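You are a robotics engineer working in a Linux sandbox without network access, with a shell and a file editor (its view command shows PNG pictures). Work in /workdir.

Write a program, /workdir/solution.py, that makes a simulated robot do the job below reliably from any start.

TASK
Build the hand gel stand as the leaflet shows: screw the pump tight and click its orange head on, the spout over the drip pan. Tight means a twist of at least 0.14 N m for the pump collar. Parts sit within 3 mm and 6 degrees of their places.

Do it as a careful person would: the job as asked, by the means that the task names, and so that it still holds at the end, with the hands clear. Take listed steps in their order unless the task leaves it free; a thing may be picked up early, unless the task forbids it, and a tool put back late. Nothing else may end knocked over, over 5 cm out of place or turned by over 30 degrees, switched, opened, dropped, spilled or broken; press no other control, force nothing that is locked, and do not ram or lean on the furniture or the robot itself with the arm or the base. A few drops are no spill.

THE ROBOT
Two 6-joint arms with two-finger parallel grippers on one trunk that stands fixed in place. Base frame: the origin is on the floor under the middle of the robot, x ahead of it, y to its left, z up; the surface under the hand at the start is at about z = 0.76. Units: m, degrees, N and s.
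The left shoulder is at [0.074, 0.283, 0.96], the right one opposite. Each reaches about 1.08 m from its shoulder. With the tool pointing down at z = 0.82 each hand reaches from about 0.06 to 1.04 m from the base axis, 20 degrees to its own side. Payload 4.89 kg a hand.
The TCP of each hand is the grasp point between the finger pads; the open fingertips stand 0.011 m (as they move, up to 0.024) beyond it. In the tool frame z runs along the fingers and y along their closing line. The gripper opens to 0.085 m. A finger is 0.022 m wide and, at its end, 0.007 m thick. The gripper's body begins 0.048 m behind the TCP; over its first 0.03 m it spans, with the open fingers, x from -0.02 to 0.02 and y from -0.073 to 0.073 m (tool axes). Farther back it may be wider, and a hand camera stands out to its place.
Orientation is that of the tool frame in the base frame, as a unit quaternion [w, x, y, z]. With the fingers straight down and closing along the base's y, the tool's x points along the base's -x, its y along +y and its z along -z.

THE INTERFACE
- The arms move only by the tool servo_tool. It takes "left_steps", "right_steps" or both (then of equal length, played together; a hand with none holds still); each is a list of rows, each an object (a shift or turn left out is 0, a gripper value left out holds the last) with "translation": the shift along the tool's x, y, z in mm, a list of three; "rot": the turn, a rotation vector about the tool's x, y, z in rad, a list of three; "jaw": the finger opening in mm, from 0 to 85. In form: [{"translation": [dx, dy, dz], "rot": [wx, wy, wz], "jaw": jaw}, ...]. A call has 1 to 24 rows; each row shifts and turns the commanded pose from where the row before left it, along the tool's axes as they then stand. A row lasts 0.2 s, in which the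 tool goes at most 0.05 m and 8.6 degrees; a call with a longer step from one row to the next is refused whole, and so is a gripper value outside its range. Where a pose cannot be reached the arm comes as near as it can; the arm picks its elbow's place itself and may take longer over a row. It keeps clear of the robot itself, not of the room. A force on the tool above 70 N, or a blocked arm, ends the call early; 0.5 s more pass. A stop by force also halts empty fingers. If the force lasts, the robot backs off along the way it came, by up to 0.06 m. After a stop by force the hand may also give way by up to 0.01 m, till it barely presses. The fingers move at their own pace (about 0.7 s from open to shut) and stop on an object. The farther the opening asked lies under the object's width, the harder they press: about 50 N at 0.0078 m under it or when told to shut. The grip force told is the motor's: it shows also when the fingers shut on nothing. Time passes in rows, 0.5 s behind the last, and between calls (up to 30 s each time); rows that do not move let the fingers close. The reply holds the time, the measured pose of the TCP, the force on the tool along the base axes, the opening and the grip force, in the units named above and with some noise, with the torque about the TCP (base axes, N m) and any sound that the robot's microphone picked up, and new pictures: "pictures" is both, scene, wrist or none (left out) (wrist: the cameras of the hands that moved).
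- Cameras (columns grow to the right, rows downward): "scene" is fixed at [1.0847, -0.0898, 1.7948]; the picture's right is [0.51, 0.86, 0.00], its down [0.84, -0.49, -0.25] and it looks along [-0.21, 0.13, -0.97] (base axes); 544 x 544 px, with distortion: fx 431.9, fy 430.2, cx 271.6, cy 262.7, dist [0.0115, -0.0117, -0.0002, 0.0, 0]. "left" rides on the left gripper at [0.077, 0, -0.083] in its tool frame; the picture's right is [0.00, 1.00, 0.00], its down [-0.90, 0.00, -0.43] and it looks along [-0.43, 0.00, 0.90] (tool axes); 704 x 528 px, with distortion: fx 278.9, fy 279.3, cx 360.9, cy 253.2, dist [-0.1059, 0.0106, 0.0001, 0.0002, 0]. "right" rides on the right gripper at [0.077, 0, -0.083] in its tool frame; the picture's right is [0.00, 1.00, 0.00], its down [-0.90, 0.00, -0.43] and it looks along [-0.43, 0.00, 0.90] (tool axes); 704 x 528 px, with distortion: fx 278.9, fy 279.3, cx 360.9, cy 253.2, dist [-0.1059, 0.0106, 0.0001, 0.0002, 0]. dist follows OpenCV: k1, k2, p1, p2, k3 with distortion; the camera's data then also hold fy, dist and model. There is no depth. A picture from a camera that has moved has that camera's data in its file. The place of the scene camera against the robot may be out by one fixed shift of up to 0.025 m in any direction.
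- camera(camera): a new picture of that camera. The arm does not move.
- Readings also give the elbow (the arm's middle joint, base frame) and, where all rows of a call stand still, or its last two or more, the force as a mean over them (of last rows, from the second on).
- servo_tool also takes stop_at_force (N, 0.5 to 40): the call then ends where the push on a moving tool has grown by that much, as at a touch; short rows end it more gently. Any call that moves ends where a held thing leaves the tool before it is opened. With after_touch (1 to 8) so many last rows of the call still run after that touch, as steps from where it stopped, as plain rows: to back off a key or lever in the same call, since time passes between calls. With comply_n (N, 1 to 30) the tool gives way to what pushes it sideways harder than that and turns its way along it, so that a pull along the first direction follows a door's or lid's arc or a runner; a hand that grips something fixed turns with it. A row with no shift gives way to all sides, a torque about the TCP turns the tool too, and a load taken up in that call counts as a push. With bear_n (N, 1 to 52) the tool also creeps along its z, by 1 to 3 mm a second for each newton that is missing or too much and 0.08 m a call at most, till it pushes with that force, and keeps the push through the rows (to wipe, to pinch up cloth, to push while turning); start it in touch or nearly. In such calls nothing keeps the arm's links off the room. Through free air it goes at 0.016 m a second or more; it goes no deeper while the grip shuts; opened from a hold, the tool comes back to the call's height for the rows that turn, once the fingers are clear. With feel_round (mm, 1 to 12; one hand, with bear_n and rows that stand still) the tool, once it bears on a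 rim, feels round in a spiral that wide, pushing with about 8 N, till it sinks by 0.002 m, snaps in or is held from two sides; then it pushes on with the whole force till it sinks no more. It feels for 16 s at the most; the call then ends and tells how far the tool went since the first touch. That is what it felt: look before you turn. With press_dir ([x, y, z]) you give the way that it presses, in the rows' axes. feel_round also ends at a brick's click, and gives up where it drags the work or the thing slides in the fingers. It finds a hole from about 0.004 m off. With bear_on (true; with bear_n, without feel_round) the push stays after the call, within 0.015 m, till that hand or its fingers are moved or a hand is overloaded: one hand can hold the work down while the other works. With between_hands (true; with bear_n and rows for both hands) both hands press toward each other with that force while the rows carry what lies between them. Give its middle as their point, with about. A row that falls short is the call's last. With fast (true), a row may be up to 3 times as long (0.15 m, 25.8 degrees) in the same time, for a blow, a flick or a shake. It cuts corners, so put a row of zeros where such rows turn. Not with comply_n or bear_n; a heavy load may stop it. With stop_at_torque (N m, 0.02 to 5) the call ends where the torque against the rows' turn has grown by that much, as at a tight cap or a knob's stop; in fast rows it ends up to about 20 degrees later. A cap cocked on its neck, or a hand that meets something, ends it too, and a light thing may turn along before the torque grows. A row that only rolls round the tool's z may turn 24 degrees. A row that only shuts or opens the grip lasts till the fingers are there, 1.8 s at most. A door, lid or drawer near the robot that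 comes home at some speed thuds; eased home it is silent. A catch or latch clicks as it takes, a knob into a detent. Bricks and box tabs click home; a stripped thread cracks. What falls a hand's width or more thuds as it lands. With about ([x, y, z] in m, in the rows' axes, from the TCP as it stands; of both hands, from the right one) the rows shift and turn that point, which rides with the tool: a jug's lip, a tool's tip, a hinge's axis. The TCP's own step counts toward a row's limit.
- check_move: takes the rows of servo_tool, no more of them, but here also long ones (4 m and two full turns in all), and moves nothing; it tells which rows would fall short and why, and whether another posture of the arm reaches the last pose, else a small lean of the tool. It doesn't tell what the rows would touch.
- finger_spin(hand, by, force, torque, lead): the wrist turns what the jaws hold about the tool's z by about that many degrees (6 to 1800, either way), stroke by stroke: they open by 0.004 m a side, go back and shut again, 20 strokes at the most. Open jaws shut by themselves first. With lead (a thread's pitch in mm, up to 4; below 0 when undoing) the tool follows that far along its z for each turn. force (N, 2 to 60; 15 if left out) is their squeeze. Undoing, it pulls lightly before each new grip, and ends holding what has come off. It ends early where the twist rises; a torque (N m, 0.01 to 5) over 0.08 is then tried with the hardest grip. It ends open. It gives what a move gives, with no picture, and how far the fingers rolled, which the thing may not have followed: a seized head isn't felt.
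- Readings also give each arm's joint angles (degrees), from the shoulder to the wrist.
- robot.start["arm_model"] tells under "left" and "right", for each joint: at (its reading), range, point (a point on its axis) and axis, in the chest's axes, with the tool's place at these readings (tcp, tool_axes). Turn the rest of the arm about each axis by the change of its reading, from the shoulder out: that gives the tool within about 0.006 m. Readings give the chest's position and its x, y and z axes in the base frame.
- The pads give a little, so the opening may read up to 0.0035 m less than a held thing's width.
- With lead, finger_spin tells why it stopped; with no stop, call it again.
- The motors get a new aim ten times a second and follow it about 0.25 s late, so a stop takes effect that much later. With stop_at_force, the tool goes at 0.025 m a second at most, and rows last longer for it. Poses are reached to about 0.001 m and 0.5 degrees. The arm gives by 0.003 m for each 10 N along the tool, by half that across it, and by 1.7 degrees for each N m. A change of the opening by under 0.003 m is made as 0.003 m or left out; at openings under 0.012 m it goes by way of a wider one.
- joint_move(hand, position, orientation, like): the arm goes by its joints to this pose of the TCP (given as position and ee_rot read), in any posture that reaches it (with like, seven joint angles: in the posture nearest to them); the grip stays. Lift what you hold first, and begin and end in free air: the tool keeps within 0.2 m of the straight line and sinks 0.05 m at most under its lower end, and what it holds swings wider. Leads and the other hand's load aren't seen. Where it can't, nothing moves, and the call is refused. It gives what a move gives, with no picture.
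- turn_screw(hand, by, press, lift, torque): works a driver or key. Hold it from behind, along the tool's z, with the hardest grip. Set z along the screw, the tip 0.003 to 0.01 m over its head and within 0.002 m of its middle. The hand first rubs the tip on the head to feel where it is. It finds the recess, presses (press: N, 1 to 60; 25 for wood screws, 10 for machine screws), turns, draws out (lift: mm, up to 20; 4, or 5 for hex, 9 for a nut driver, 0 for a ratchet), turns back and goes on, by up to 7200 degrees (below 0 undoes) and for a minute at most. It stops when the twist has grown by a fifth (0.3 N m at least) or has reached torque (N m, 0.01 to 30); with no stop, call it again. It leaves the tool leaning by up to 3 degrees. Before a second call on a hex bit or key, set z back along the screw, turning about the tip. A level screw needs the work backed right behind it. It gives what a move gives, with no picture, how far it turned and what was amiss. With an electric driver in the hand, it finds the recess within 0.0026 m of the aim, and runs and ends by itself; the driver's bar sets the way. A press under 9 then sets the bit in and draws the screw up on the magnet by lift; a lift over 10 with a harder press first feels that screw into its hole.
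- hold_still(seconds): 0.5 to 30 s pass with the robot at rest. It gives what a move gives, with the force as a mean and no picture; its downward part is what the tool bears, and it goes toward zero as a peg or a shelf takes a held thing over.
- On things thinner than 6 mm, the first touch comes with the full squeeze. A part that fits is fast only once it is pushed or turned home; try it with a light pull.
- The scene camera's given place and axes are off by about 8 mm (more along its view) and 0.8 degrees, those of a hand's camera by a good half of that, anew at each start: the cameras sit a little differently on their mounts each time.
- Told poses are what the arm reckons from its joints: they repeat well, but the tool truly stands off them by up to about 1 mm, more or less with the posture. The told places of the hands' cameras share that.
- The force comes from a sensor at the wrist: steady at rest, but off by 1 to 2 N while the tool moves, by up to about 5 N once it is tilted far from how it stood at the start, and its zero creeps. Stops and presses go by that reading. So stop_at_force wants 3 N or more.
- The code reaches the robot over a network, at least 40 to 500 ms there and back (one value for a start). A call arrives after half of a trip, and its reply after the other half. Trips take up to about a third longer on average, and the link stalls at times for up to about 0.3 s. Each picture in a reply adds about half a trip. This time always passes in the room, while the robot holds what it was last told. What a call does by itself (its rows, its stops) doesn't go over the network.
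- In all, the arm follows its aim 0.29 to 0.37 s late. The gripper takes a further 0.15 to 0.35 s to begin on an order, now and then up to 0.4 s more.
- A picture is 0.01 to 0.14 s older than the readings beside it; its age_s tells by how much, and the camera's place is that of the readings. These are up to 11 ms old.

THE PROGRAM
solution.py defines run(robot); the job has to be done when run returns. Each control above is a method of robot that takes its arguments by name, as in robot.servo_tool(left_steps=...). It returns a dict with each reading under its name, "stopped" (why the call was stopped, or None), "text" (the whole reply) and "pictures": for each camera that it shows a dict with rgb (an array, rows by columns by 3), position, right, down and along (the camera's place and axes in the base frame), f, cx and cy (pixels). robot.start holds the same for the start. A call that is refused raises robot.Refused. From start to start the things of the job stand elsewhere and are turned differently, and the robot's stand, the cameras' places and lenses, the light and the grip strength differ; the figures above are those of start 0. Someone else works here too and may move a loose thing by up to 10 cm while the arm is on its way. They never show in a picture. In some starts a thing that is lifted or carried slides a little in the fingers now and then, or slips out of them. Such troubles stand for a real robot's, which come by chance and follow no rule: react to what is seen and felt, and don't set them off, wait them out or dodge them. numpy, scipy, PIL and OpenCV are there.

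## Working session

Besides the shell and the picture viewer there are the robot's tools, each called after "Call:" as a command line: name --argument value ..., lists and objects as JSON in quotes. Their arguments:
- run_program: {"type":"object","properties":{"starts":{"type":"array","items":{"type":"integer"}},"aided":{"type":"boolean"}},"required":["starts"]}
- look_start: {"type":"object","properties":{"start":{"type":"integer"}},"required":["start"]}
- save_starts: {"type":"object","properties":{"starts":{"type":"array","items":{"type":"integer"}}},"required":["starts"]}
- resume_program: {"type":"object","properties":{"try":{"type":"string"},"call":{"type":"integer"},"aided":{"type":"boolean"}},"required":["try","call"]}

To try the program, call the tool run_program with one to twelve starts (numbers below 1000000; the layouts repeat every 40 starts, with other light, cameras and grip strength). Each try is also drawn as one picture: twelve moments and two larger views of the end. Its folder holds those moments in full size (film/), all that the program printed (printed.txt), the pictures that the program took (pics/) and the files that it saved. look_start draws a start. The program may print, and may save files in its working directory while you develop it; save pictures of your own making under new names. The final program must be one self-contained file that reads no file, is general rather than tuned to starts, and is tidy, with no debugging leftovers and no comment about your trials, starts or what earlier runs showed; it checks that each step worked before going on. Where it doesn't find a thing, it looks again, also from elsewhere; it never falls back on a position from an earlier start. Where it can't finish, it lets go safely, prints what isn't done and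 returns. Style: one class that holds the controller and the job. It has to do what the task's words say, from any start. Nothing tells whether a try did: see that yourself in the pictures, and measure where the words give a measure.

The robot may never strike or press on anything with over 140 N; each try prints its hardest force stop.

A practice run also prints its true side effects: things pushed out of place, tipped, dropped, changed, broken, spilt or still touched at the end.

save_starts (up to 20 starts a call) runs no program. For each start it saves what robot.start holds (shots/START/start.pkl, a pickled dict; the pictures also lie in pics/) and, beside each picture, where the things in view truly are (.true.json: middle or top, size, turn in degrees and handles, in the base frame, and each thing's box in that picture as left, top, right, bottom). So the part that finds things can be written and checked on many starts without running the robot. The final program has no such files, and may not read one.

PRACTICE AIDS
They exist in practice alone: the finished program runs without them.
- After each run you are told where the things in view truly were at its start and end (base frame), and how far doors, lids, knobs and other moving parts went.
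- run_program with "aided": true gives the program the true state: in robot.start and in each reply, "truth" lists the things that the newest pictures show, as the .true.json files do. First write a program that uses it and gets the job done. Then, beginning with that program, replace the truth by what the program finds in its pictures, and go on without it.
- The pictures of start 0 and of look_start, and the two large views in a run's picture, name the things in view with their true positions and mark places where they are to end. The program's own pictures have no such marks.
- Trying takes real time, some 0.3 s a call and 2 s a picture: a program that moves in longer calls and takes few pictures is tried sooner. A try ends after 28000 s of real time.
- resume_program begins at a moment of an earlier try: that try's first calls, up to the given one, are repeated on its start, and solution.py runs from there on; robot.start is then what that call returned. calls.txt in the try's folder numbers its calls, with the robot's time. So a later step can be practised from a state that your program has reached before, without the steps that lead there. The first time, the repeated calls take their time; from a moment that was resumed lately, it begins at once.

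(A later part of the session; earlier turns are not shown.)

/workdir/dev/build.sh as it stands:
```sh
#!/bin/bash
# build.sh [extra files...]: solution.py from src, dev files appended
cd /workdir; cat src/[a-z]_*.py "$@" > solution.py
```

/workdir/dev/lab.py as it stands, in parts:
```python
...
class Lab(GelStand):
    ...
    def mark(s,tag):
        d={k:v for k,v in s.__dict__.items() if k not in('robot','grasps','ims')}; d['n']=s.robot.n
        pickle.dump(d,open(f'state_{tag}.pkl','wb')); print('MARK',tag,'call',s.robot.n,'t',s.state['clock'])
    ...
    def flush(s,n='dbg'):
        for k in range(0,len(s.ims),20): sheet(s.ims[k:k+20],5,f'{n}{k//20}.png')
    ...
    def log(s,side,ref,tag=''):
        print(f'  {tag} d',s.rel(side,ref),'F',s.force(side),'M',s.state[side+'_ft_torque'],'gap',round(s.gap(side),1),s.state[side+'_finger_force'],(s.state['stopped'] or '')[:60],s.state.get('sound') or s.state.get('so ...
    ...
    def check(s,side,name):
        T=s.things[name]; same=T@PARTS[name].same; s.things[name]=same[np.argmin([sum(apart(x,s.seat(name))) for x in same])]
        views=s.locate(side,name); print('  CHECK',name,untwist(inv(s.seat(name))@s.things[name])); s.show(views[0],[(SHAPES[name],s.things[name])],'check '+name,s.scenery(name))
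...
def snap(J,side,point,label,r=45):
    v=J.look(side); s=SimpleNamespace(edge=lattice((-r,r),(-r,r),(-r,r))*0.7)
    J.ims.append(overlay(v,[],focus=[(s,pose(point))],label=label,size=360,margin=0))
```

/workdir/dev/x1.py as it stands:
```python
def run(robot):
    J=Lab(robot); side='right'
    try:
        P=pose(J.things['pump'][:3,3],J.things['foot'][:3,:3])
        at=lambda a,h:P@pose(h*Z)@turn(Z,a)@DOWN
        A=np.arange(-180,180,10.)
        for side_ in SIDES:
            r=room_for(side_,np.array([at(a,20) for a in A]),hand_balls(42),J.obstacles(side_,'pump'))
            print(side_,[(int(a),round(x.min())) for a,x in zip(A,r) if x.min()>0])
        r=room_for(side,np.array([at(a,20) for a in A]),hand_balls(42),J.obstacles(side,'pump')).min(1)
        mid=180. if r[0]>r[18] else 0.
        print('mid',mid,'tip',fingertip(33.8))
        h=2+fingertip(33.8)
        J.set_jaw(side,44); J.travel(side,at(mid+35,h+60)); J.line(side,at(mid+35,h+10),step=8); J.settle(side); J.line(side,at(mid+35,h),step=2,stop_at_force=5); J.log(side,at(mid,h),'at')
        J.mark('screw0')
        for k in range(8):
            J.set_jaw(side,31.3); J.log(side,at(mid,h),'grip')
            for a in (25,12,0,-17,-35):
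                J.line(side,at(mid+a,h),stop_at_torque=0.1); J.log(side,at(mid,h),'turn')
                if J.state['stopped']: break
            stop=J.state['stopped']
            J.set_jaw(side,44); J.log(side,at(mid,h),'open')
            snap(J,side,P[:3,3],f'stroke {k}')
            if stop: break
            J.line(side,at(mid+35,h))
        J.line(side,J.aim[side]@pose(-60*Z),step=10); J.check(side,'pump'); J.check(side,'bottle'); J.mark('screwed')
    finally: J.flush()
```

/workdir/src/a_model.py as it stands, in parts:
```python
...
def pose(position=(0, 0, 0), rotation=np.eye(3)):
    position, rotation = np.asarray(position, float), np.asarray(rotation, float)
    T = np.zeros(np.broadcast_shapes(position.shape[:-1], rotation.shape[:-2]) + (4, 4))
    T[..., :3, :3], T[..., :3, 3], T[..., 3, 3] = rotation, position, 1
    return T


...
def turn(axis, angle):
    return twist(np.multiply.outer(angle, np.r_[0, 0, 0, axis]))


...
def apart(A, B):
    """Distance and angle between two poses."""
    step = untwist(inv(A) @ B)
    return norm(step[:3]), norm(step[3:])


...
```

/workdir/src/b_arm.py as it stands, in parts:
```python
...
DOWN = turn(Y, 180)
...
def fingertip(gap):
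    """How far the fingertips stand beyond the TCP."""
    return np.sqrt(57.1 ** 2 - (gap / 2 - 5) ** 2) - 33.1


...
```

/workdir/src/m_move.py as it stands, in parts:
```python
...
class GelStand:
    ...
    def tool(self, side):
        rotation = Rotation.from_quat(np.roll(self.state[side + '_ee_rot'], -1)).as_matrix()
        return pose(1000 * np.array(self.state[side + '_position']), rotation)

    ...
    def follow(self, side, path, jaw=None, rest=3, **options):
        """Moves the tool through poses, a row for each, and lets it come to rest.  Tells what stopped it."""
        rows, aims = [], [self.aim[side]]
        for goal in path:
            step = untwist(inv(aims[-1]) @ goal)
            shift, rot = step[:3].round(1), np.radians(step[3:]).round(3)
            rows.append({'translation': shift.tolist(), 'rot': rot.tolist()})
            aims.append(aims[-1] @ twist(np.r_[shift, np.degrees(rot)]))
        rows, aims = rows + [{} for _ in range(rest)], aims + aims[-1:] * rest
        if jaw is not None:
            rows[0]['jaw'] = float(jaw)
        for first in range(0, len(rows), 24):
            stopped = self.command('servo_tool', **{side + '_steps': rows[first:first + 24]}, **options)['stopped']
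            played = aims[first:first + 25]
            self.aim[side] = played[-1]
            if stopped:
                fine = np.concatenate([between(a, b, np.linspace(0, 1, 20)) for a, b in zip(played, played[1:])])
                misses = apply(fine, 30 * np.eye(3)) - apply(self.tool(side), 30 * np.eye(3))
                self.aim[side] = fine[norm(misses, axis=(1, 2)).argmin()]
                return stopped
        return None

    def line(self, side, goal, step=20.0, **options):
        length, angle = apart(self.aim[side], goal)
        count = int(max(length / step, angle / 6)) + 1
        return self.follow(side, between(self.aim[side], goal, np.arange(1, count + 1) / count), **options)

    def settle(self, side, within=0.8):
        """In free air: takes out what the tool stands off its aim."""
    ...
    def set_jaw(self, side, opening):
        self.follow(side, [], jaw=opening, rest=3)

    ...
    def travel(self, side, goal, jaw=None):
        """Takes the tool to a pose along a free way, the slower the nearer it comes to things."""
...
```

Call:
resume_program --try "018_start16" --call 390 --aided true

```text
start 16: the program crashed; ended at 967 s after 79 calls; force stops 0; side effects: none; picture: runs/019_start16/film.png
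truly, at the start (base frame, m): drip pan middle [0.563, 0.221, 0.781], turned -76.0 degrees; drip grid middle [0.774, 0.229, 0.785], turned -19.0 degrees; square post middle [0.805, 0.13, 0.866], turned -90.0 degrees; bottle cradle middle [0.674, 0.129, 0.786], turned 108.0 degrees; spacer sleeve middle [0.795, 0.337, 0.788], turned 3.0 degrees; empty refill bottle middle [0.714, -0.152, 0.826], turned 134.0 degrees; neck ring middle [0.597, -0.284, 0.781], turned 145.0 degrees; hand gel sign middle [0.844, -0.285, 0.816], turned 18.0 degrees; pump collar middle [0.889, -0.133, 0.777], turned -96.0 degrees; pump head middle [0.507, -0.171, 0.769], turned -83.0 degrees; wet wipe pack middle [0.602, 0.509, 0.836], turned -7.0 degrees; gel stand foot middle [0.693, -0.02, 0.783], turned -90.0 degrees; green parts board middle [0.71, -0.02, 0.808], turned -90.0 degrees; wet wipe pack middle [0.708, 0.462, 0.785], turned -4.0 degrees; wet wipe pack middle [0.692, 0.565, 0.876], turned -87.0 degrees; wet wipe pack middle [0.434, 0.488, 0.785], turned -40.0 degrees
truly, at the end (base frame, m): drip pan middle [0.644, -0.019, 0.798], turned -89.0 degrees; drip grid middle [0.643, -0.019, 0.806], turned -89.0 degrees; square post middle [0.761, -0.018, 0.871], turned -89.0 degrees; bottle cradle middle [0.727, -0.019, 0.81], turned -89.0 degrees; spacer sleeve middle [0.761, -0.018, 0.853], turned -89.0 degrees; empty refill bottle middle [0.705, -0.019, 0.85], turned -179.0 degrees; neck ring middle [0.729, -0.019, 0.891], turned -88.0 degrees; hand gel sign middle [0.844, -0.285, 0.816], turned 18.0 degrees; pump collar middle [0.705, -0.019, 0.872], turned -160.0 degrees; pump head middle [0.507, -0.171, 0.769], turned -83.0 degrees; gel stand foot middle [0.694, -0.019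, 0.783], turned -89.0 degrees; green parts board middle [0.71, -0.02, 0.808], turned -90.0 degrees; gel stand leaflet middle [1.047, -0.162, 0.893], turned -90.0 degrees; travel wipe sachet middle [0.453, 0.538, 0.815], turned -78.0 degrees; wet wipe pack middle [0.602, 0.509, 0.836], turned -7.0 degrees; wet wipe pack middle [0.434, 0.488, 0.785], turned -40.0 degrees
truly, parts that move: kitchen scale tare button slides from 0 (shut) to 2 (open) mm: -0 at the start, -0 to -0 on the way, -0 at the end
 [-1.48 -5.21 -1.19  0.71  0.21 25.86] F [-0.5   0.2   0.23] M [-0.04, 0.0, -0.03] gap 44.4 0.0  
  grip d [ 3.32 -8.01  0.61  1.06 -0.91 95.28] F [ 1.34 -6.11  2.63] M [0.14, -0.03, -0.32] gap 31.9 1.0  
  turn d [ 2.42 -7.81 -0.39  1.03 -0.01 85.47] F [-0.42 -4.85  0.05] M [0.0, 0.09, -0.12] gap 31.9 1.5  
  turn d [ 1.92 -6.51 -0.49  1.01  0.23 72.85] F [-1.64 -1.78  0.78] M [-0.08, -0.01, 0.02] gap 31.7 0.2  
  turn d [ 0.92 -5.51 -0.49  0.86 -0.14 60.76] F [-3.5  -1.17  0.49] M [-0.04, 0.05, 0.04] gap 31.9 0.9  
  turn d [ 0.42 -5.01 -0.99  0.84  0.57 43.78] F [-5.03  0.36  0.67] M [-0.09, 0.1, 0.0] gap 32.9 35.2  
  turn d [-0.18 -5.01 -1.09  0.94  0.67 25.64] F [-8.37  0.81  1.13] M [0.06, 0.21, 0.06] gap 32.9 35.1  
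  open d [-0.88 -4.71 -1.19  0.94  0.44 25.75] F [-0.89  0.03  0.58] M [0.03, 0.01, -0.02] gap 44.4 0.1  
Traceback (most recent call last):
  File "solution.py", line 1002, in run
    J.line(side,J.aim[side]@pose(-60*Z),step=10); J.check(side,'pump'); J.check(side,'bottle'); J.mark('screwed')
                                                  ~~~~~~~^^^^^^^^^^^^^
  File "solution.py", line 953, in check
    views=s.locate(side,name); print('  CHECK',name,untwist(inv(s.seat(name))@s.things[name])); s.show(views[0],[(SHAPES[name],s.things[name])],'check '+name,s.scenery(name))
  File "solution.py", line 912, in locate
    views=s.inspect(side,name,2); e=s.err(name,s.things[name])
  File "solution.py", line 755, in inspect
    self.travel(side, goal)
    ~~~~~~~~~~~^^^^^^^^^^^^
  File "solution.py", line 692, in travel
    stopped = self.follow(side, path, jaw, rest=2)
  File "solution.py", line 610, in follow
    stopped = self.command('servo_tool', **{side + '_steps': rows[first:first + 24]}, **options)['stopped']
              ~~~~~~~~~~~~^^^^^^^^^^^^^^^^^^^^^^^^^^^^^^^^^^^^^^^^^^^^^^^^^^^^^^^^^^^^^^^^^^^^^^
  File "solution.py", line 559, in command
    reply = getattr(self.robot, control)(**arguments)
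  File "solution.py", line 881, in f
    out=getattr(s.r,k)(**kw); s.n+=1
Refused: row 1 steps farther than a row can; nothing moved
```

```bash
cd /workdir && cat runs/019_start16/printed.txt | head -90
```

```text
left []
right [(-180, 7), (-170, 7), (-160, 7), (-150, 7), (-140, 7), (-130, 2), (-50, 2), (-40, 7), (-30, 7), (-20, 6), (-10, 6), (0, 7), (10, 7), (40, 7), (50, 2), (130, 2), (140, 7), (150, 7), (160, 6), (170, 6)]
mid 0.0 tip 22.746217418908508
  at d [-0.28 -0.51  0.01 -0.22  0.1  34.9 ] F [0.09 0.16 0.35] M [-0.01, -0.01, -0.02] gap 43.7 0.1  
MARK screw0 call 395 t 818.3
  grip d [-0.18 -0.51  0.11 -0.22  0.1  34.9 ] F [0.17 0.15 0.39] M [-0.01, -0.01, -0.02] gap 33.6 16.7  
  turn d [ 0.72 -2.51  0.31  0.48  0.1  26.22] F [-0.97  1.05  1.37] M [-0.01, 0.02, 0.01] gap 33.6 17.2  
  turn d [ 0.82 -2.51  0.31  0.48  0.1  26.22] F [-0.8  1.1  1.2] M [-0.01, 0.02, 0.0] gap 33.6 16.8  
  turn d [ 1.12 -2.91  0.31  0.59  0.1  26.22] F [-1.5  1.5  2.6] M [0.07, 0.11, 0.01] gap 33.6 17.1  
  turn d [ 1.42 -4.91  0.51  0.83  0.21 26.22] F [-1.7  2.5  2.5] M [0.07, 0.15, 0.01] gap 33.6 17.1  
  turn d [ 2.02 -5.51  0.31  1.06  0.44 25.64] F [-1.7  2.1  2.7] M [0.11, 0.17, 0.01] gap 33.6 17.2  
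  open d [ 2.12 -6.01 -0.39  0.59  0.1  25.75] F [-0.53  0.6   0.7 ] M [-0.02, -0.03, -0.01] gap 43.7 0.0  
  grip d [ 3.72 -8.11  1.01  0.8  -0.65 95.52] F [ 0.48 -6.05  3.36] M [0.13, -0.06, -0.32] gap 31.7 1.7  
  turn d [ 2.02 -8.11 -0.39  0.91 -0.26 85.8 ] F [-0.75 -6.34  0.68] M [0.03, 0.06, -0.15] gap 31.7 2.3  
  turn d [ 1.82 -6.41 -0.69  1.01  0.23 73.26] F [-2.14 -1.88  0.6 ] M [-0.05, 0.02, 0.01] gap 31.2 0.6  
  turn d [ 0.92 -6.31 -0.79  0.98  0.47 61.02] F [-4.2  -0.67  0.49] M [-0.03, 0.09, 0.05] gap 31.7 2.0  
  turn d [ 0.32 -5.61 -1.09  1.08  0.69 44.14] F [-6.31  0.59  0.54] M [-0.06, 0.2, 0.06] gap 31.9 3.0  
  turn d [ 0.02 -5.51 -0.79  0.94  0.79 25.86] F [-7.63  1.43  0.26] M [-0.08, -0.03, 0.02] gap 33.6 0.1  
  open d [ 2.32 -5.71 -0.19  0.48  0.33 25.75] F [-0.16  0.54  0.31] M [-0.05, 0.0, -0.03] gap 44.4 0.1  
  grip d [ 3.52 -7.81  1.21  0.67 -0.78 95.2 ] F [ 0.67 -6.35  3.51] M [0.17, -0.02, -0.32] gap 31.9 2.0  
  turn d [ 2.22 -8.01 -0.19  0.91  0.24 85.63] F [-0.95 -6.16  1.  ] M [0.02, 0.02, -0.16] gap 31.9 2.3  
  turn d [ 2.02 -6.31 -0.69  1.01 -0.01 72.85] F [-2.07 -1.55  0.51] M [0.0, 0.01, 0.01] gap 31.7 0.9  
  turn d [ 1.02 -5.71 -0.39  0.98 -0.02 60.76] F [-4.11 -0.35  0.39] M [-0.06, 0.11, 0.05] gap 31.9 1.5  
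  turn d [ 0.62 -5.11 -0.69  0.72  0.33 43.67] F [-5.6   0.36  0.52] M [-0.07, 0.08, 0.01] gap 32.9 35.8  
  turn d [-0.18 -5.11 -0.89  1.06  0.56 26.11] F [-9.14  1.08  0.76] M [0.06, 0.16, 0.06] gap 32.9 35.8  
  open d [-0.88 -5.31 -1.19  0.94  0.21 26.11] F [-1.2   0.21  0.  ] M [-0.07, 0.01, -0.02] gap 44.4 0.0  
  grip d [ 3.32 -8.61  0.91  0.8  -0.78 95.2 ] F [ 1.23 -6.4   3.5 ] M [0.22, -0.14, -0.34] gap 31.9 0.4  
  turn d [ 2.62 -8.21 -0.59  0.91 -0.01 85.47] F [-0.92 -5.74  0.98] M [0.0, 0.14, -0.12] gap 31.9 1.9  
  turn d [ 2.02 -5.81 -0.19  1.01  0.23 73.1 ] F [-1.99 -1.46  0.93] M [-0.09, -0.01, 0.04] gap 31.7 0.7  
  turn d [ 1.02 -5.71 -0.19  0.86  0.11 60.76] F [-3.58 -0.23  0.77] M [-0.06, 0.11, 0.03] gap 31.9 1.5  
  turn d [ 1.12 -5.21 -0.39  1.08  0.33 43.63] F [-5.75  0.43  0.88] M [-0.01, 0.12, 0.05] gap 32.9 17.7  
  turn d [ 0.12 -4.91 -0.59  0.94  0.56 25.86] F [-7.57  1.26  0.74] M [0.01, 0.1, 0.04] gap 32.9 18.0  
  open d [-0.78 -5.51 -0.89  0.82  0.21 25.86] F [-0.79 -0.07  0.06] M [0.02, -0.03, -0.02] gap 44.4 0.0  
  grip d [ 3.42 -7.91  1.01  1.19 -0.65 95.28] F [ 1.6  -6.14  2.64] M [0.15, -0.05, -0.31] gap 31.9 0.4  
  turn d [ 2.52 -8.11 -0.39  1.03 -0.26 85.47] F [-0.52 -5.82  0.57] M [0.05, 0.09, -0.12] gap 32.4 1.6  
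  turn d [ 2.02 -6.01 -0.39  1.13  0.11 73.01] F [-1.25 -1.42  0.32] M [-0.06, 0.06, 0.02] gap 31.9 0.4  
  turn d [ 1.32 -5.51 -0.19  0.74  0.23 60.86] F [-4.02 -0.87  0.56] M [-0.03, 0.08, 0.04] gap 31.9 1.6  
  turn d [ 1.02 -5.21 -0.49  0.96  0.45 43.67] F [-4.92  0.33  0.47] M [0.02, 0.06, 0.0] gap 32.9 17.4  
  turn d [ 0.02 -4.91 -0.69  0.83  0.79 25.86] F [-8.41  0.57  0.77] M [0.12, 0.16, 0.05] gap 32.9 17.9  
  open d [-2.18 -4.41 -1.19  0.71  0.67 25.86] F [-0.23 -0.13  0.36] M [0.04, 0.03, -0.03] gap 43.9 0.0  
  grip d [ 3.62 -8.01  0.91  1.06 -0.52 95.2 ] F [ 1.33 -6.2   2.46] M [0.17, -0.07, -0.32] gap 31.7 1.4  
  turn d [ 2.22 -8.01 -0.59  1.16 -0.14 85.63] F [-0.86 -5.88  0.52] M [0.03, 0.01, -0.13] gap 31.7 2.5  
  turn d [ 1.82 -6.21 -0.39  0.51 -0.01 72.6 ] F [-1.88 -1.61  0.32] M [-0.01, -0.01, 0.03] gap 31.2 1.1  
  turn d [ 1.42 -5.61 -0.29  0.86  0.11 60.76] F [-4.29 -1.13  0.83] M [0.0, 0.06, 0.04] gap 31.7 1.3  
  turn d [ 0.32 -5.01 -0.79  1.08  0.33 43.67] F [-6.39  0.19  0.76] M [-0.01, 0.13, 0.06] gap 31.9 2.8  
  turn d [ 0.12 -4.71 -0.59  0.83  0.67 25.86] F [-7.58  1.8  -0.29] M [0.05, 0.21, 0.04] gap 32.9 4.1  
  open d [-0.58 -4.71 -1.29  0.83  0.9  25.75] F [-0.92  0.05  0.06] M [-0.03, -0.02, -0.03] gap 44.4 0.0  
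  grip d [ 3.22 -7.91  0.91  0.8  -0.65 95.28] F [ 1.87 -6.41  3.23] M [0.24, -0.08, -0.33] gap 31.9 1.1  
  turn d [ 2.52 -7.81 -0.29  1.03 -0.26 85.47] F [-0.41 -5.35  0.14] M [0.04, 0.03, -0.13] gap 31.9 1.8  
  turn d [ 2.02 -5.81 -0.29  1.01  0.11 72.85] F [-1.26 -1.59  0.48] M [0.01, 0.02, 0.01] gap 31.7 0.7  
  turn d [ 1.72 -5.61 -0.29  1.1   0.35 60.51] F [-4.19 -0.93  0.83] M [-0.04, 0.12, 0.05] gap 31.9 1.7  
  turn d [ 0.12 -5.01 -0.79  0.84  0.22 43.63] F [-5.02  0.43  0.53] M [-0.01, 0.06, 0.0] gap 32.9 34.8  
  turn d [-0.28 -5.21 -0.69  0.83  0.67 25.97] F [-8.4   1.33  0.82] M [0.04, 0.15, 0.04] gap 32.9 35.0  
  open d [-1.48 -5.21 -1.19  0.71  0.21 25.86] F [-0.5   0.2   0.23] M [-0.04, 0.0, -0.03] gap 44.4 0.0  
  grip d [ 3.32 -8.01  0.61  1.06 -0.91 95.28] F [ 1.34 -6.11  2.63] M [0.14, -0.03, -0.32] gap 31.9 1.0  
  turn d [ 2.42 -7.81 -0.39  1.03 -0.01 85.47] F [-0.42 -4.85  0.05] M [0.0, 0.09, -0.12] gap 31.9 1.5  
  turn d [ 1.92 -6.51 -0.49  1.01  0.23 72.85] F [-1.64 -1.78  0.78] M [-0.08, -0.01, 0.02] gap 31.7 0.2  
  turn d [ 0.92 -5.51 -0.49  0.86 -0.14 60.76] F [-3.5  -1.17  0.49] M [-0.04, 0.05, 0.04] gap 31.9 0.9  
  turn d [ 0.42 -5.01 -0.99  0.84  0.57 43.78] F [-5.03  0.36  0.67] M [-0.09, 0.1, 0.0] gap 32.9 35.2  
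  turn d [-0.18 -5.01 -1.09  0.94  0.67 25.64] F [-8.37  0.81  1.13] M [0.06, 0.21, 0.06] gap 32.9 35.1  
  open d [-0.88 -4.71 -1.19  0.94  0.44 25.75] F [-0.89  0.03  0.58] M [0.03, 0.01, -0.02] gap 44.4 0.1  
Traceback (most recent call last):
  File "solution.py", line 1002, in run
    J.line(side,J.aim[side]@pose(-60*Z),step=10); J.check(side,'pump'); J.check(side,'bottle'); J.mark('screwed')
                                                  ~~~~~~~^^^^^^^^^^^^^
  File "solution.py", line 953, in check
    views=s.locate(side,name); print('  CHECK',name,untwist(inv(s.seat(name))@s.things[name])); s.show(views[0],[(SHAPES[name],s.things[name])],'check '+name,s.scenery(name))
  File "solution.py", line 912, in locate
    views=s.inspect(side,name,2); e=s.err(name,s.things[name])
  File "solution.py", line 755, in inspect
    self.travel(side, goal)
    ~~~~~~~~~~~^^^^^^^^^^^^
  File "solution.py", line 692, in travel
    stopped = self.follow(side, path, jaw, rest=2)
  File "solution.py", line 610, in follow
    stopped = self.command('servo_tool', **{side + '_steps': rows[first:first + 24]}, **options)['stopped']
              ~~~~~~~~~~~~^^^^^^^^^^^^^^^^^^^^^^^^^^^^^^^^^^^^^^^^^^^^^^^^^^^^^^^^^^^^^^^^^^^^^^
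  File "solution.py", line 559, in command
    reply = getattr(self.robot, control)(**arguments)
  File "solution.py", line 881, in f
    out=getattr(s.r,k)(**kw); s.n+=1
```

View /workdir/runs/019_start16/dbg0.png

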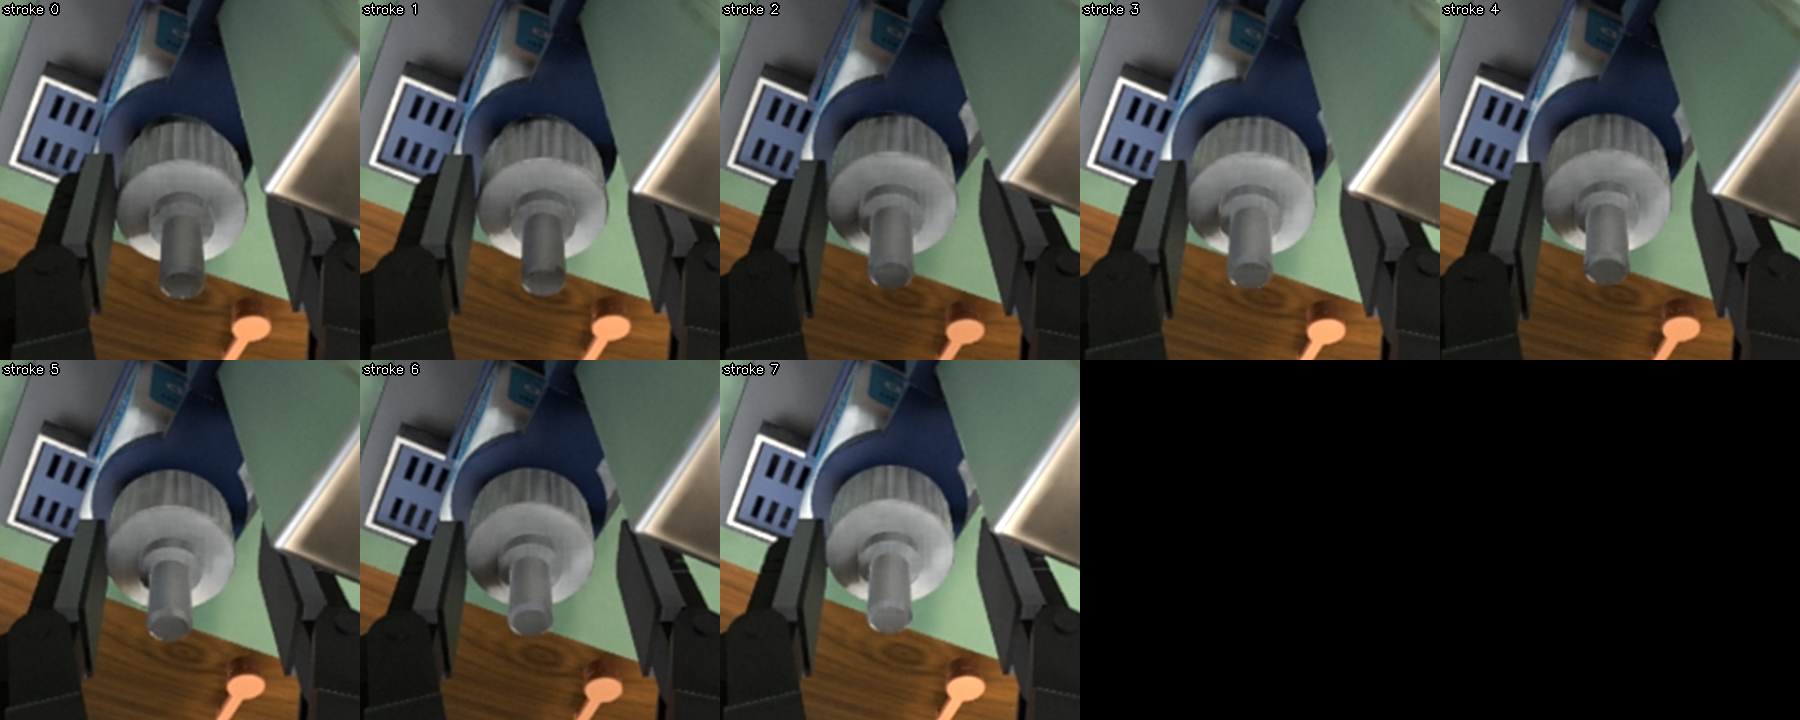

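```bash
cd /workdir && python - <<'EOF'
import re
s=open('src/m_move.py').read()
s=s.replace("""            self.aim[side] = played[-1]
            if stopped:
""","""            self.aim[side] = played[-1]
            if not stopped and first + 24 >= len(rows) and max(apart(self.tool(side), played[-1]) / np.array((15, 5))) > 1:
                self.aim[side] = self.tool(side)
                raise RuntimeError(f'the {side} arm fell short of a pose')
            if stopped:
""")
open('src/m_move.py','w').write(s)
s=open('dev/x1.py').read()
s=s.replace("mid=180. if r[0]>r[18] else 0.","mid=180.")
open('dev/x1.py','w').write(s)
EOF
dev/build.sh dev/draw.py dev/lab.py dev/x1.py
```

```text
(no output)
```

Call:
resume_program --try "018_start16" --call 390 --aided true

```text
start 16: the program ran to its end; ended at 984 s after 88 calls; force stops 0; side effects: none; picture: runs/020_start16/film.png
truly, at the start (base frame, m): drip pan middle [0.563, 0.221, 0.781], turned -76.0 degrees; drip grid middle [0.774, 0.229, 0.785], turned -19.0 degrees; square post middle [0.805, 0.13, 0.866], turned -90.0 degrees; bottle cradle middle [0.674, 0.129, 0.786], turned 108.0 degrees; spacer sleeve middle [0.795, 0.337, 0.788], turned 3.0 degrees; empty refill bottle middle [0.714, -0.152, 0.826], turned 134.0 degrees; neck ring middle [0.597, -0.284, 0.781], turned 145.0 degrees; hand gel sign middle [0.844, -0.285, 0.816], turned 18.0 degrees; pump collar middle [0.889, -0.133, 0.777], turned -96.0 degrees; pump head middle [0.507, -0.171, 0.769], turned -83.0 degrees; wet wipe pack middle [0.602, 0.509, 0.836], turned -7.0 degrees; gel stand foot middle [0.693, -0.02, 0.783], turned -90.0 degrees; green parts board middle [0.71, -0.02, 0.808], turned -90.0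 degrees; wet wipe pack middle [0.708, 0.462, 0.785], turned -4.0 degrees; wet wipe pack middle [0.692, 0.565, 0.876], turned -87.0 degrees; wet wipe pack middle [0.434, 0.488, 0.785], turned -40.0 degrees
truly, at the end (base frame, m): drip pan middle [0.643, -0.02, 0.798], turned -90.0 degrees; drip grid middle [0.642, -0.02, 0.806], turned -90.0 degrees; square post middle [0.76, -0.02, 0.871], turned -90.0 degrees; bottle cradle middle [0.725, -0.02, 0.81], turned -91.0 degrees; spacer sleeve middle [0.76, -0.021, 0.853], turned -91.0 degrees; empty refill bottle middle [0.704, -0.02, 0.85], turned 178.0 degrees; neck ring middle [0.727, -0.02, 0.891], turned -90.0 degrees; hand gel sign middle [0.844, -0.285, 0.816], turned 18.0 degrees; pump collar middle [0.704, -0.02, 0.872], turned -179.0 degrees; pump head middle [0.507, -0.171, 0.769], turned -83.0 degrees; gel stand foot middle [0.693, -0.02, 0.783], turned -90.0 degrees; green parts board middle [0.71, -0.02, 0.808], turned -90.0 degrees; travel wipe sachet middle [0.453, 0.538, 0.815], turned -78.0 degrees; gel stand leaflet middle [1.047, -0.162, 0.893], turned -90.0 degrees; wet wipe pack middle [0.708, 0.462, 0.785], turned -4.0 degrees; wet wipe pack middle [0.602, 0.509, 0.836], turned -7.0 degrees
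-0.18 -0.01 -0.09  0.02  0.1  34.9 ] F [0.22 0.08 0.2 ] M [0.0, 0.06, -0.03] gap 33.1 17.0  
  turn d [-0.08  0.09 -0.19  0.02 -0.02 25.16] F [0.21 0.29 0.31] M [0.02, 0.04, -0.03] gap 33.1 17.4  
  turn d [-0.18  0.09 -0.29  0.13 -0.02 12.03] F [-0.2   0.25  0.23] M [-0.02, -0.06, -0.02] gap 33.1 17.2  
  turn d [ 0.62 -0.31 -0.09  0.24  0.09  0.09] F [0.02 0.34 0.32] M [0.0, 0.06, -0.01] gap 33.1 17.0  
  turn d [ -0.08  -0.51   0.21   0.01   0.09 -17.15] F [0.19 0.53 0.21] M [0.06, 0.0, -0.02] gap 33.1 17.5  
  turn d [  0.02  -0.21  -0.19   0.12  -0.02 -35.07] F [0.   0.17 0.23] M [0.06, -0.05, -0.02] gap 33.1 17.2  
  open d [  0.02  -0.21  -0.19   0.12  -0.02 -35.07] F [0.01 0.04 0.13] M [-0.01, -0.02, -0.03] gap 44.4 0.0  
  grip d [-0.18 -0.11 -0.09  0.13  0.21 35.01] F [ 0.43 -0.11  0.22] M [0.02, 0.08, -0.02] gap 33.1 17.1  
  turn d [ 0.32 -0.41 -0.09  0.13  0.1  25.05] F [-0.5   0.48  0.15] M [0.08, 0.03, -0.01] gap 33.1 17.4  
  turn d [ 0.42 -0.31 -0.19  0.24  0.09 12.03] F [0.12 0.21 0.14] M [0.08, -0.01, -0.01] gap 33.1 17.4  
  turn d [ 0.22 -0.01 -0.29  0.13 -0.25 -0.13] F [-0.3   0.53  0.36] M [0.11, 0.11, -0.01] gap 33.1 16.6  
  turn d [ -0.08  -0.21  -0.49   0.24  -0.14 -16.81] F [0.19 0.49 0.41] M [0.05, -0.02, -0.02] gap 33.1 17.4  
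  turn d [ -0.28  -0.11  -0.49   0.     0.09 -35.07] F [0.36 0.55 0.22] M [-0.02, -0.05, -0.03] gap 33.1 16.6  
  open d [ -0.28  -0.11   0.61   0.     0.09 -35.07] F [-0.07  0.08  0.1 ] M [0.0, 0.0, -0.03] gap 44.4 0.1  
  grip d [ 0.02 -0.51  0.61  0.02  0.1  34.65] F [-0.02  0.31  0.59] M [-0.04, 0.01, -0.03] gap 33.6 17.1  
  turn d [ 0.22 -0.31  0.61  0.02 -0.02 24.92] F [0.06 0.07 0.07] M [0.08, -0.01, 0.0] gap 33.6 17.2  
  turn d [ 0.42 -0.21  0.41  0.13 -0.02 11.8 ] F [0.05 0.33 0.28] M [-0.01, 0.04, -0.02] gap 33.6 16.9  
  turn d [ 0.42 -0.11  0.31  0.13 -0.02 -0.25] F [0.08 0.24 0.24] M [0.0, 0.02, -0.02] gap 33.6 17.5  
  turn d [  0.22  -0.21   0.21   0.24  -0.02 -16.93] F [0.09 0.43 0.16] M [0.02, -0.11, -0.01] gap 33.6 17.2  
  turn d [  0.42  -0.01   0.01   0.12  -0.02 -34.93] F [0.09 0.36 0.21] M [0.0, -0.05, -0.02] gap 33.6 17.2  
  open d [  0.32  -0.01   0.01   0.12  -0.02 -34.93] F [-0.1   0.16  0.17] M [-0.01, 0.0, -0.03] gap 43.9 0.0  
locate pump 0.8 442 [-0.7 -0.1 -0.4] tilt 0.24 z 891.08
  CHECK pump [-0.07 -0.42 -4.67 -0.25  0.06 -3.26]
locate bottle 0.83 613 [-0.9 -0.4 -0.7] tilt 0.26 z 794.29
  CHECK bottle [-0.04 -0.05 -0.46  0.22  0.15 -2.53]
MARK screwed call 478 t 983.3
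```

```bash
cd /workdir && cat runs/020_start16/printed.txt | head -90
```

```text
left []
right [(-180, 7), (-170, 7), (-160, 7), (-150, 7), (-140, 7), (-130, 2), (-50, 2), (-40, 7), (-30, 7), (-20, 6), (-10, 6), (0, 7), (10, 7), (40, 7), (50, 2), (130, 2), (140, 7), (150, 7), (160, 6), (170, 6)]
mid 180.0 tip 22.746217418908508
  at d [ 0.12 -0.61  0.31 -0.22 -0.02 35.12] F [0.03 0.34 0.31] M [-0.03, -0.02, -0.01] gap 43.7 0.1  
MARK screw0 call 396 t 823.5
  grip d [ 0.12 -0.71  0.41 -0.22 -0.02 35.12] F [0.12 0.31 0.35] M [-0.06, 0.03, -0.01] gap 33.6 17.4  
  turn d [ 0.02 -0.51  0.31 -0.22 -0.02 25.16] F [-0.12  0.35  0.14] M [0.07, -0.02, 0.0] gap 33.6 16.7  
  turn d [-0.08 -0.31  0.21 -0.1   0.09 12.03] F [0.21 0.65 0.41] M [-0.07, 0.0, 0.01] gap 33.6 16.4  
  turn d [-0.08 -0.11  0.11 -0.1   0.09 -0.02] F [0.15 0.53 0.23] M [-0.05, -0.06, 0.0] gap 33.6 16.7  
  turn d [  0.22  -0.21   0.01   0.01   0.09 -16.7 ] F [-0.3   0.95  0.25] M [-0.05, -0.01, -0.01] gap 33.6 17.1  
  turn d [  0.22  -0.01  -0.09   0.     0.09 -34.93] F [0.05 0.49 0.32] M [0.01, -0.02, -0.01] gap 33.6 17.0  
  open d [  0.12  -0.01  -0.09   0.     0.09 -34.93] F [0.02 0.19 0.33] M [-0.02, -0.02, -0.03] gap 43.7 0.1  
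  grip d [ 0.62 -0.51  0.21  0.02  0.21 34.9 ] F [-0.01  0.31  0.42] M [-0.09, 0.0, -0.02] gap 33.6 17.2  
  turn d [ 0.52 -0.41  0.21  0.02  0.21 25.16] F [-0.19  0.4   0.26] M [-0.04, 0.01, -0.01] gap 33.6 17.4  
  turn d [ 0.52 -0.31  0.11  0.13  0.21 12.03] F [-0.09  0.26  0.32] M [0.05, -0.04, -0.02] gap 33.6 17.1  
  turn d [ 0.42 -0.21  0.01  0.13  0.21  0.09] F [-0.29  0.5   0.24] M [-0.1, -0.04, -0.02] gap 33.6 17.4  
  turn d [  0.02  -0.31  -0.39   0.24   0.09 -16.7 ] F [0.13 0.74 0.04] M [-0.04, -0.01, -0.02] gap 33.6 17.2  
  turn d [  0.12   0.19   0.11   0.12   0.21 -34.71] F [-0.15  0.75  0.1 ] M [0.0, -0.01, -0.01] gap 33.6 16.6  
  open d [  0.12   0.19   0.11   0.12   0.21 -35.18] F [-0.13  0.69 -0.05] M [-0.1, 0.05, -0.03] gap 43.7 0.0  
  grip d [ 0.12  0.29  0.41  0.02  0.21 35.01] F [ 0.1  -0.06  0.14] M [0.01, -0.01, -0.03] gap 33.1 17.9  
  turn d [ 0.62 -0.51  0.31  0.13  0.21 25.16] F [-0.53  0.65  0.01] M [0.08, 0.0, 0.0] gap 33.1 17.5  
  turn d [ 0.12 -0.31  0.31  0.24  0.09 12.15] F [0.11 0.62 0.16] M [0.02, 0.01, -0.03] gap 33.1 17.3  
  turn d [ 0.12 -0.11  0.21  0.24  0.09  0.32] F [0.14 0.46 0.05] M [0.0, 0.08, -0.02] gap 33.1 18.0  
  turn d [  0.32  -0.21   0.11   0.24  -0.02 -17.04] F [-0.04  0.8   0.14] M [-0.05, 0.04, -0.02] gap 33.1 17.8  
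  turn d [  0.22  -0.01   0.01   0.     0.09 -35.07] F [0.36 0.83 0.26] M [-0.05, -0.08, -0.03] gap 33.1 17.5  
  open d [  0.22   0.09   0.01   0.     0.09 -35.07] F [-0.05  0.31  0.23] M [-0.1, -0.03, -0.03] gap 44.4 0.0  
  grip d [ 0.02  0.19  0.21  0.02  0.1  35.12] F [0.06 0.35 0.06] M [-0.03, 0.02, -0.03] gap 33.1 17.6  
  turn d [ 0.22  0.09  0.11  0.02  0.1  24.92] F [ 0.25  0.67 -0.1 ] M [-0.08, 0.02, -0.01] gap 33.1 17.5  
  turn d [ 0.32  0.19  0.01  0.13 -0.02 11.8 ] F [0.38 0.55 0.17] M [-0.1, 0.05, -0.02] gap 33.1 16.9  
  turn d [ 0.22  0.09 -0.09  0.13 -0.02 -0.25] F [0.46 0.39 0.03] M [0.02, 0.05, -0.01] gap 33.1 16.9  
  turn d [  0.02  -0.21  -0.19   0.24  -0.02 -16.93] F [0.48 0.75 0.14] M [-0.01, -0.04, -0.01] gap 33.1 17.5  
  turn d [  0.02  -0.51  -0.09   0.24  -0.14 -35.07] F [0.89 0.9  0.11] M [0.03, -0.07, 0.0] gap 33.1 17.5  
  open d [  0.02  -0.41  -0.09  -0.23   0.21 -35.07] F [ 0.46  0.23 -0.06] M [0.02, 0.03, -0.03] gap 44.9 0.1  
  grip d [-0.08 -0.31 -0.09 -0.33 -0.02 34.75] F [0.03 0.39 0.02] M [-0.02, 0.01, -0.03] gap 33.6 16.8  
  turn d [ 0.12 -0.21 -0.09 -0.22 -0.13 24.8 ] F [ 0.22  0.2  -0.13] M [0.0, -0.05, -0.01] gap 33.6 17.3  
  turn d [ 0.12 -0.11 -0.19 -0.33 -0.02 12.03] F [ 0.25  0.1  -0.07] M [-0.03, 0.03, 0.0] gap 33.6 16.9  
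  turn d [ 0.12 -0.01  0.51 -0.22 -0.02 -0.13] F [0.23 0.15 0.07] M [0.09, -0.01, -0.02] gap 33.6 16.6  
  turn d [  0.22   0.09   0.21  -0.11  -0.02 -16.7 ] F [-0.15  0.24 -0.03] M [-0.02, -0.02, -0.02] gap 33.6 16.8  
  turn d [  0.02  -0.21  -0.19   0.     0.09 -35.07] F [0.45 0.52 0.11] M [0.03, -0.03, 0.0] gap 33.6 16.7  
  open d [ -0.08  -0.11  -0.19   0.    -0.02 -35.07] F [ 0.18  0.14 -0.02] M [-0.04, 0.0, -0.02] gap 43.7 0.0  
  grip d [-0.18 -0.01 -0.09  0.02  0.1  34.9 ] F [0.22 0.08 0.2 ] M [0.0, 0.06, -0.03] gap 33.1 17.0  
  turn d [-0.08  0.09 -0.19  0.02 -0.02 25.16] F [0.21 0.29 0.31] M [0.02, 0.04, -0.03] gap 33.1 17.4  
  turn d [-0.18  0.09 -0.29  0.13 -0.02 12.03] F [-0.2   0.25  0.23] M [-0.02, -0.06, -0.02] gap 33.1 17.2  
  turn d [ 0.62 -0.31 -0.09  0.24  0.09  0.09] F [0.02 0.34 0.32] M [0.0, 0.06, -0.01] gap 33.1 17.0  
  turn d [ -0.08  -0.51   0.21   0.01   0.09 -17.15] F [0.19 0.53 0.21] M [0.06, 0.0, -0.02] gap 33.1 17.5  
  turn d [  0.02  -0.21  -0.19   0.12  -0.02 -35.07] F [0.   0.17 0.23] M [0.06, -0.05, -0.02] gap 33.1 17.2  
  open d [  0.02  -0.21  -0.19   0.12  -0.02 -35.07] F [0.01 0.04 0.13] M [-0.01, -0.02, -0.03] gap 44.4 0.0  
  grip d [-0.18 -0.11 -0.09  0.13  0.21 35.01] F [ 0.43 -0.11  0.22] M [0.02, 0.08, -0.02] gap 33.1 17.1  
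  turn d [ 0.32 -0.41 -0.09  0.13  0.1  25.05] F [-0.5   0.48  0.15] M [0.08, 0.03, -0.01] gap 33.1 17.4  
  turn d [ 0.42 -0.31 -0.19  0.24  0.09 12.03] F [0.12 0.21 0.14] M [0.08, -0.01, -0.01] gap 33.1 17.4  
  turn d [ 0.22 -0.01 -0.29  0.13 -0.25 -0.13] F [-0.3   0.53  0.36] M [0.11, 0.11, -0.01] gap 33.1 16.6  
  turn d [ -0.08  -0.21  -0.49   0.24  -0.14 -16.81] F [0.19 0.49 0.41] M [0.05, -0.02, -0.02] gap 33.1 17.4  
  turn d [ -0.28  -0.11  -0.49   0.     0.09 -35.07] F [0.36 0.55 0.22] M [-0.02, -0.05, -0.03] gap 33.1 16.6  
  open d [ -0.28  -0.11   0.61   0.     0.09 -35.07] F [-0.07  0.08  0.1 ] M [0.0, 0.0, -0.03] gap 44.4 0.1  
  grip d [ 0.02 -0.51  0.61  0.02  0.1  34.65] F [-0.02  0.31  0.59] M [-0.04, 0.01, -0.03] gap 33.6 17.1  
  turn d [ 0.22 -0.31  0.61  0.02 -0.02 24.92] F [0.06 0.07 0.07] M [0.08, -0.01, 0.0] gap 33.6 17.2  
  turn d [ 0.42 -0.21  0.41  0.13 -0.02 11.8 ] F [0.05 0.33 0.28] M [-0.01, 0.04, -0.02] gap 33.6 16.9  
  turn d [ 0.42 -0.11  0.31  0.13 -0.02 -0.25] F [0.08 0.24 0.24] M [0.0, 0.02, -0.02] gap 33.6 17.5  
  turn d [  0.22  -0.21   0.21   0.24  -0.02 -16.93] F [0.09 0.43 0.16] M [0.02, -0.11, -0.01] gap 33.6 17.2  
  turn d [  0.42  -0.01   0.01   0.12  -0.02 -34.93] F [0.09 0.36 0.21] M [0.0, -0.05, -0.02] gap 33.6 17.2  
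  open d [  0.32  -0.01   0.01   0.12  -0.02 -34.93] F [-0.1   0.16  0.17] M [-0.01, 0.0, -0.03] gap 43.9 0.0  
locate pump 0.8 442 [-0.7 -0.1 -0.4] tilt 0.24 z 891.08
  CHECK pump [-0.07 -0.42 -4.67 -0.25  0.06 -3.26]
locate bottle 0.83 613 [-0.9 -0.4 -0.7] tilt 0.26 z 794.29
  CHECK bottle [-0.04 -0.05 -0.46  0.22  0.15 -2.53]
MARK screwed call 478 t 983.3
```

```bash
cd /workdir && echo /workdir/runs/020_start16/state_screwed.pkl > dev/resume.txt && cat > dev/x1.py <<'EOF'
def run(robot):
    J=Lab(robot); side='right'
    try:
        P=pose(J.things['pump'][:3,3],J.things['foot'][:3,:3])
        at=lambda a,h:P@pose(h*Z)@turn(Z,a)@DOWN
        mid=180.
        h=3+fingertip(33.8)
        J.set_jaw(side,44); J.travel(side,at(mid+35,h+60)); J.line(side,at(mid+35,h+10),step=8); J.settle(side); J.line(side,at(mid+35,h),step=2,stop_at_force=5); J.log(side,at(mid,h),'at')
        for k in range(8):
            J.mark(f'stroke{k}')
            J.set_jaw(side,31.3); J.log(side,at(mid,h),'grip')
            stop=J.follow(side,[at(mid+a,h) for a in np.linspace(35,-35,19)[1:]],stop_at_torque=0.06); J.log(side,at(mid,h),'turn')
            if stop:
                print(J.state['text'])
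                J.follow(side,[],rest=3); J.log(side,at(mid,h),'still')
                for i in range(14):
                    J.follow(side,[J.aim[side]@turn(Z,1.5)],rest=4); J.log(side,at(mid,h),'more')
                    if abs(J.state[side+'_ft_torque'][2])>0.3: break
            J.set_jaw(side,44); J.log(side,at(mid,h),'open')
            snap(J,side,P[:3,3],f'stroke {k}')
            if stop: break
            J.line(side,at(mid+35,h))
        J.line(side,J.aim[side]@pose(-60*Z),step=10); J.check(side,'pump'); J.check(side,'bottle'); J.mark('screwed')
    finally: J.flush()
EOF
dev/build.sh dev/draw.py dev/lab.py dev/x1.py
```

```text
(no output)
```

Call:
resume_program --try "020_start16" --call 478 --aided true

```text
start 16: the program ran to its end; ended at 1068 s after 38 calls; force stops 0; side effects: none; picture: runs/021_start16/film.png
truly, at the start (base frame, m): drip pan middle [0.563, 0.221, 0.781], turned -76.0 degrees; drip grid middle [0.774, 0.229, 0.785], turned -19.0 degrees; square post middle [0.805, 0.13, 0.866], turned -90.0 degrees; bottle cradle middle [0.674, 0.129, 0.786], turned 108.0 degrees; spacer sleeve middle [0.795, 0.337, 0.788], turned 3.0 degrees; empty refill bottle middle [0.714, -0.152, 0.826], turned 134.0 degrees; neck ring middle [0.597, -0.284, 0.781], turned 145.0 degrees; hand gel sign middle [0.844, -0.285, 0.816], turned 18.0 degrees; pump collar middle [0.889, -0.133, 0.777], turned -96.0 degrees; pump head middle [0.507, -0.171, 0.769], turned -83.0 degrees; wet wipe pack middle [0.602, 0.509, 0.836], turned -7.0 degrees; gel stand foot middle [0.693, -0.02, 0.783], turned -90.0 degrees; green parts board middle [0.71, -0.02, 0.808], turned -90.0 degrees; wet wipe pack middle [0.708, 0.462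, 0.785], turned -4.0 degrees; wet wipe pack middle [0.692, 0.565, 0.876], turned -87.0 degrees; wet wipe pack middle [0.434, 0.488, 0.785], turned -40.0 degrees
truly, at the end (base frame, m): drip pan middle [0.643, -0.02, 0.798], turned -90.0 degrees; drip grid middle [0.642, -0.02, 0.806], turned -90.0 degrees; square post middle [0.76, -0.02, 0.871], turned -91.0 degrees; bottle cradle middle [0.725, -0.019, 0.81], turned -92.0 degrees; spacer sleeve middle [0.76, -0.02, 0.853], turned -91.0 degrees; empty refill bottle middle [0.703, -0.019, 0.85], turned 177.0 degrees; neck ring middle [0.727, -0.02, 0.891], turned -91.0 degrees; hand gel sign middle [0.844, -0.285, 0.816], turned 18.0 degrees; pump collar middle [0.703, -0.019, 0.871], turned 24.0 degrees; pump head middle [0.507, -0.171, 0.769], turned -83.0 degrees; gel stand foot middle [0.693, -0.02, 0.783], turned -90.0 degrees; green parts board middle [0.71, -0.02, 0.808], turned -90.0 degrees; gel stand leaflet middle [1.047, -0.162, 0.893], turned -90.0 degrees; travel wipe sachet middle [0.453, 0.538, 0.815], turned -78.0 degrees; wet wipe pack middle [0.602, 0.509, 0.836], turned -7.0 degrees; wet wipe pack middle [0.434, 0.488, 0.785], turned -40.0 degrees
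-0.07, 1.04, 0.55]
right_ft_torque: [0.01, 0.03, -0.03]
right_finger_gap: 0.0331
right_finger_force: 17.1
right_joint angles: [21.6, 40.1, 0.0, 68.8, 109.1, 89.9, 56.5]
right_elbow: [0.3121, -0.3129, 1.285]
right joints allow a turn about the tool's z of: [110.0, -230.0]
chest position: [0.0001, 0.0001, 0.9601]
chest axes: [[1.0, 0.0, 0.0], [0.0, 1.0, -0.0001], [0.0, 0.0001, 1.0]]
stopped in row 20 (right hand): the torque grew by the amount asked; the commanded pose is now the measured one
  still d [  0.06   0.11  -0.03   0.24  -0.14 -34.71] F [0.33 0.27 0.51] M [-0.05, 0.05, -0.03] gap 33.1 17.5  
  more d [  0.06   0.31  -0.13   0.35  -0.03 -36.27] F [0.36 1.09 0.21] M [0.08, 0.01, 0.03] gap 33.1 17.4  
  more d [  0.16   0.51  -0.13   0.47  -0.03 -37.72] F [0.3  0.79 0.32] M [0.09, 0.0, 0.05] gap 33.1 17.1  
  more d [  0.26   0.91  -0.13   0.35   0.09 -39.06] F [0.79 1.5  0.3 ] M [0.16, -0.05, 0.06] gap 33.1 16.8  
  more d [ -0.24   0.41  -0.03   0.7   -0.03 -40.4 ] F [1.49 1.78 0.5 ] M [0.1, -0.08, 0.07] gap 33.1 17.5  
  more d [  0.16   0.91  -0.03   0.47   0.09 -41.74] F [0.73 1.99 0.37] M [0.12, -0.14, 0.08] gap 33.1 17.7  
  more d [  0.36   0.51  -0.03   0.47  -0.03 -43.34] F [0.45 2.03 0.46] M [0.17, 0.05, 0.09] gap 33.1 17.5  
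  more d [  0.06   0.51  -0.03   0.47  -0.14 -45.08] F [1.27 1.97 0.55] M [0.12, -0.1, 0.1] gap 33.1 17.2  
  more d [ -0.04   0.41  -0.03   0.59  -0.14 -46.17] F [2.16 2.4  0.39] M [0.16, -0.24, 0.14] gap 33.1 17.3  
  more d [  0.26   1.01   0.07   0.59  -0.03 -47.45] F [1.22 2.31 0.57] M [0.2, -0.14, 0.14] gap 33.1 16.9  
  more d [  0.16   0.81   0.07   0.59  -0.14 -49.3 ] F [1.9  2.5  0.62] M [0.22, -0.24, 0.15] gap 33.1 17.2  
  more d [  0.06   0.51   0.07   0.71  -0.03 -50.47] F [2.1  2.56 0.46] M [0.19, -0.19, 0.16] gap 33.1 17.1  
  more d [  0.36   0.81   0.17   0.59  -0.03 -52.37] F [1.71 2.43 0.35] M [0.17, -0.07, 0.14] gap 33.1 17.3  
  more d [  0.16   0.71   0.17   0.71   0.09 -53.5 ] F [2.06 2.74 0.43] M [0.21, -0.18, 0.18] gap 33.1 17.4  
  more d [  0.06   0.51   0.17   0.71   0.09 -55.19] F [2.1  2.59 0.27] M [0.18, -0.25, 0.2] gap 33.1 17.1  
  open d [  0.26   0.21  -0.03   0.24   0.21 -55.7 ] F [0.44 0.92 0.25] M [-0.04, -0.05, -0.02] gap 44.4 0.1  
locate pump 0.8 445 [ 0.4  0.2 -0.8] tilt 0.32 z 889.68
  CHECK pump [-0.08 -1.69 -6.07 -0.29  0.17 -3.24]
locate bottle 0.71 668 [-0.2 -1.3 -2.1] tilt 4.19 z 792.99
  CHECK bottle [ 2.29  3.2  -1.77  3.74 -1.85 -2.95]
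MARK screwed call 516 t 1067.7
```

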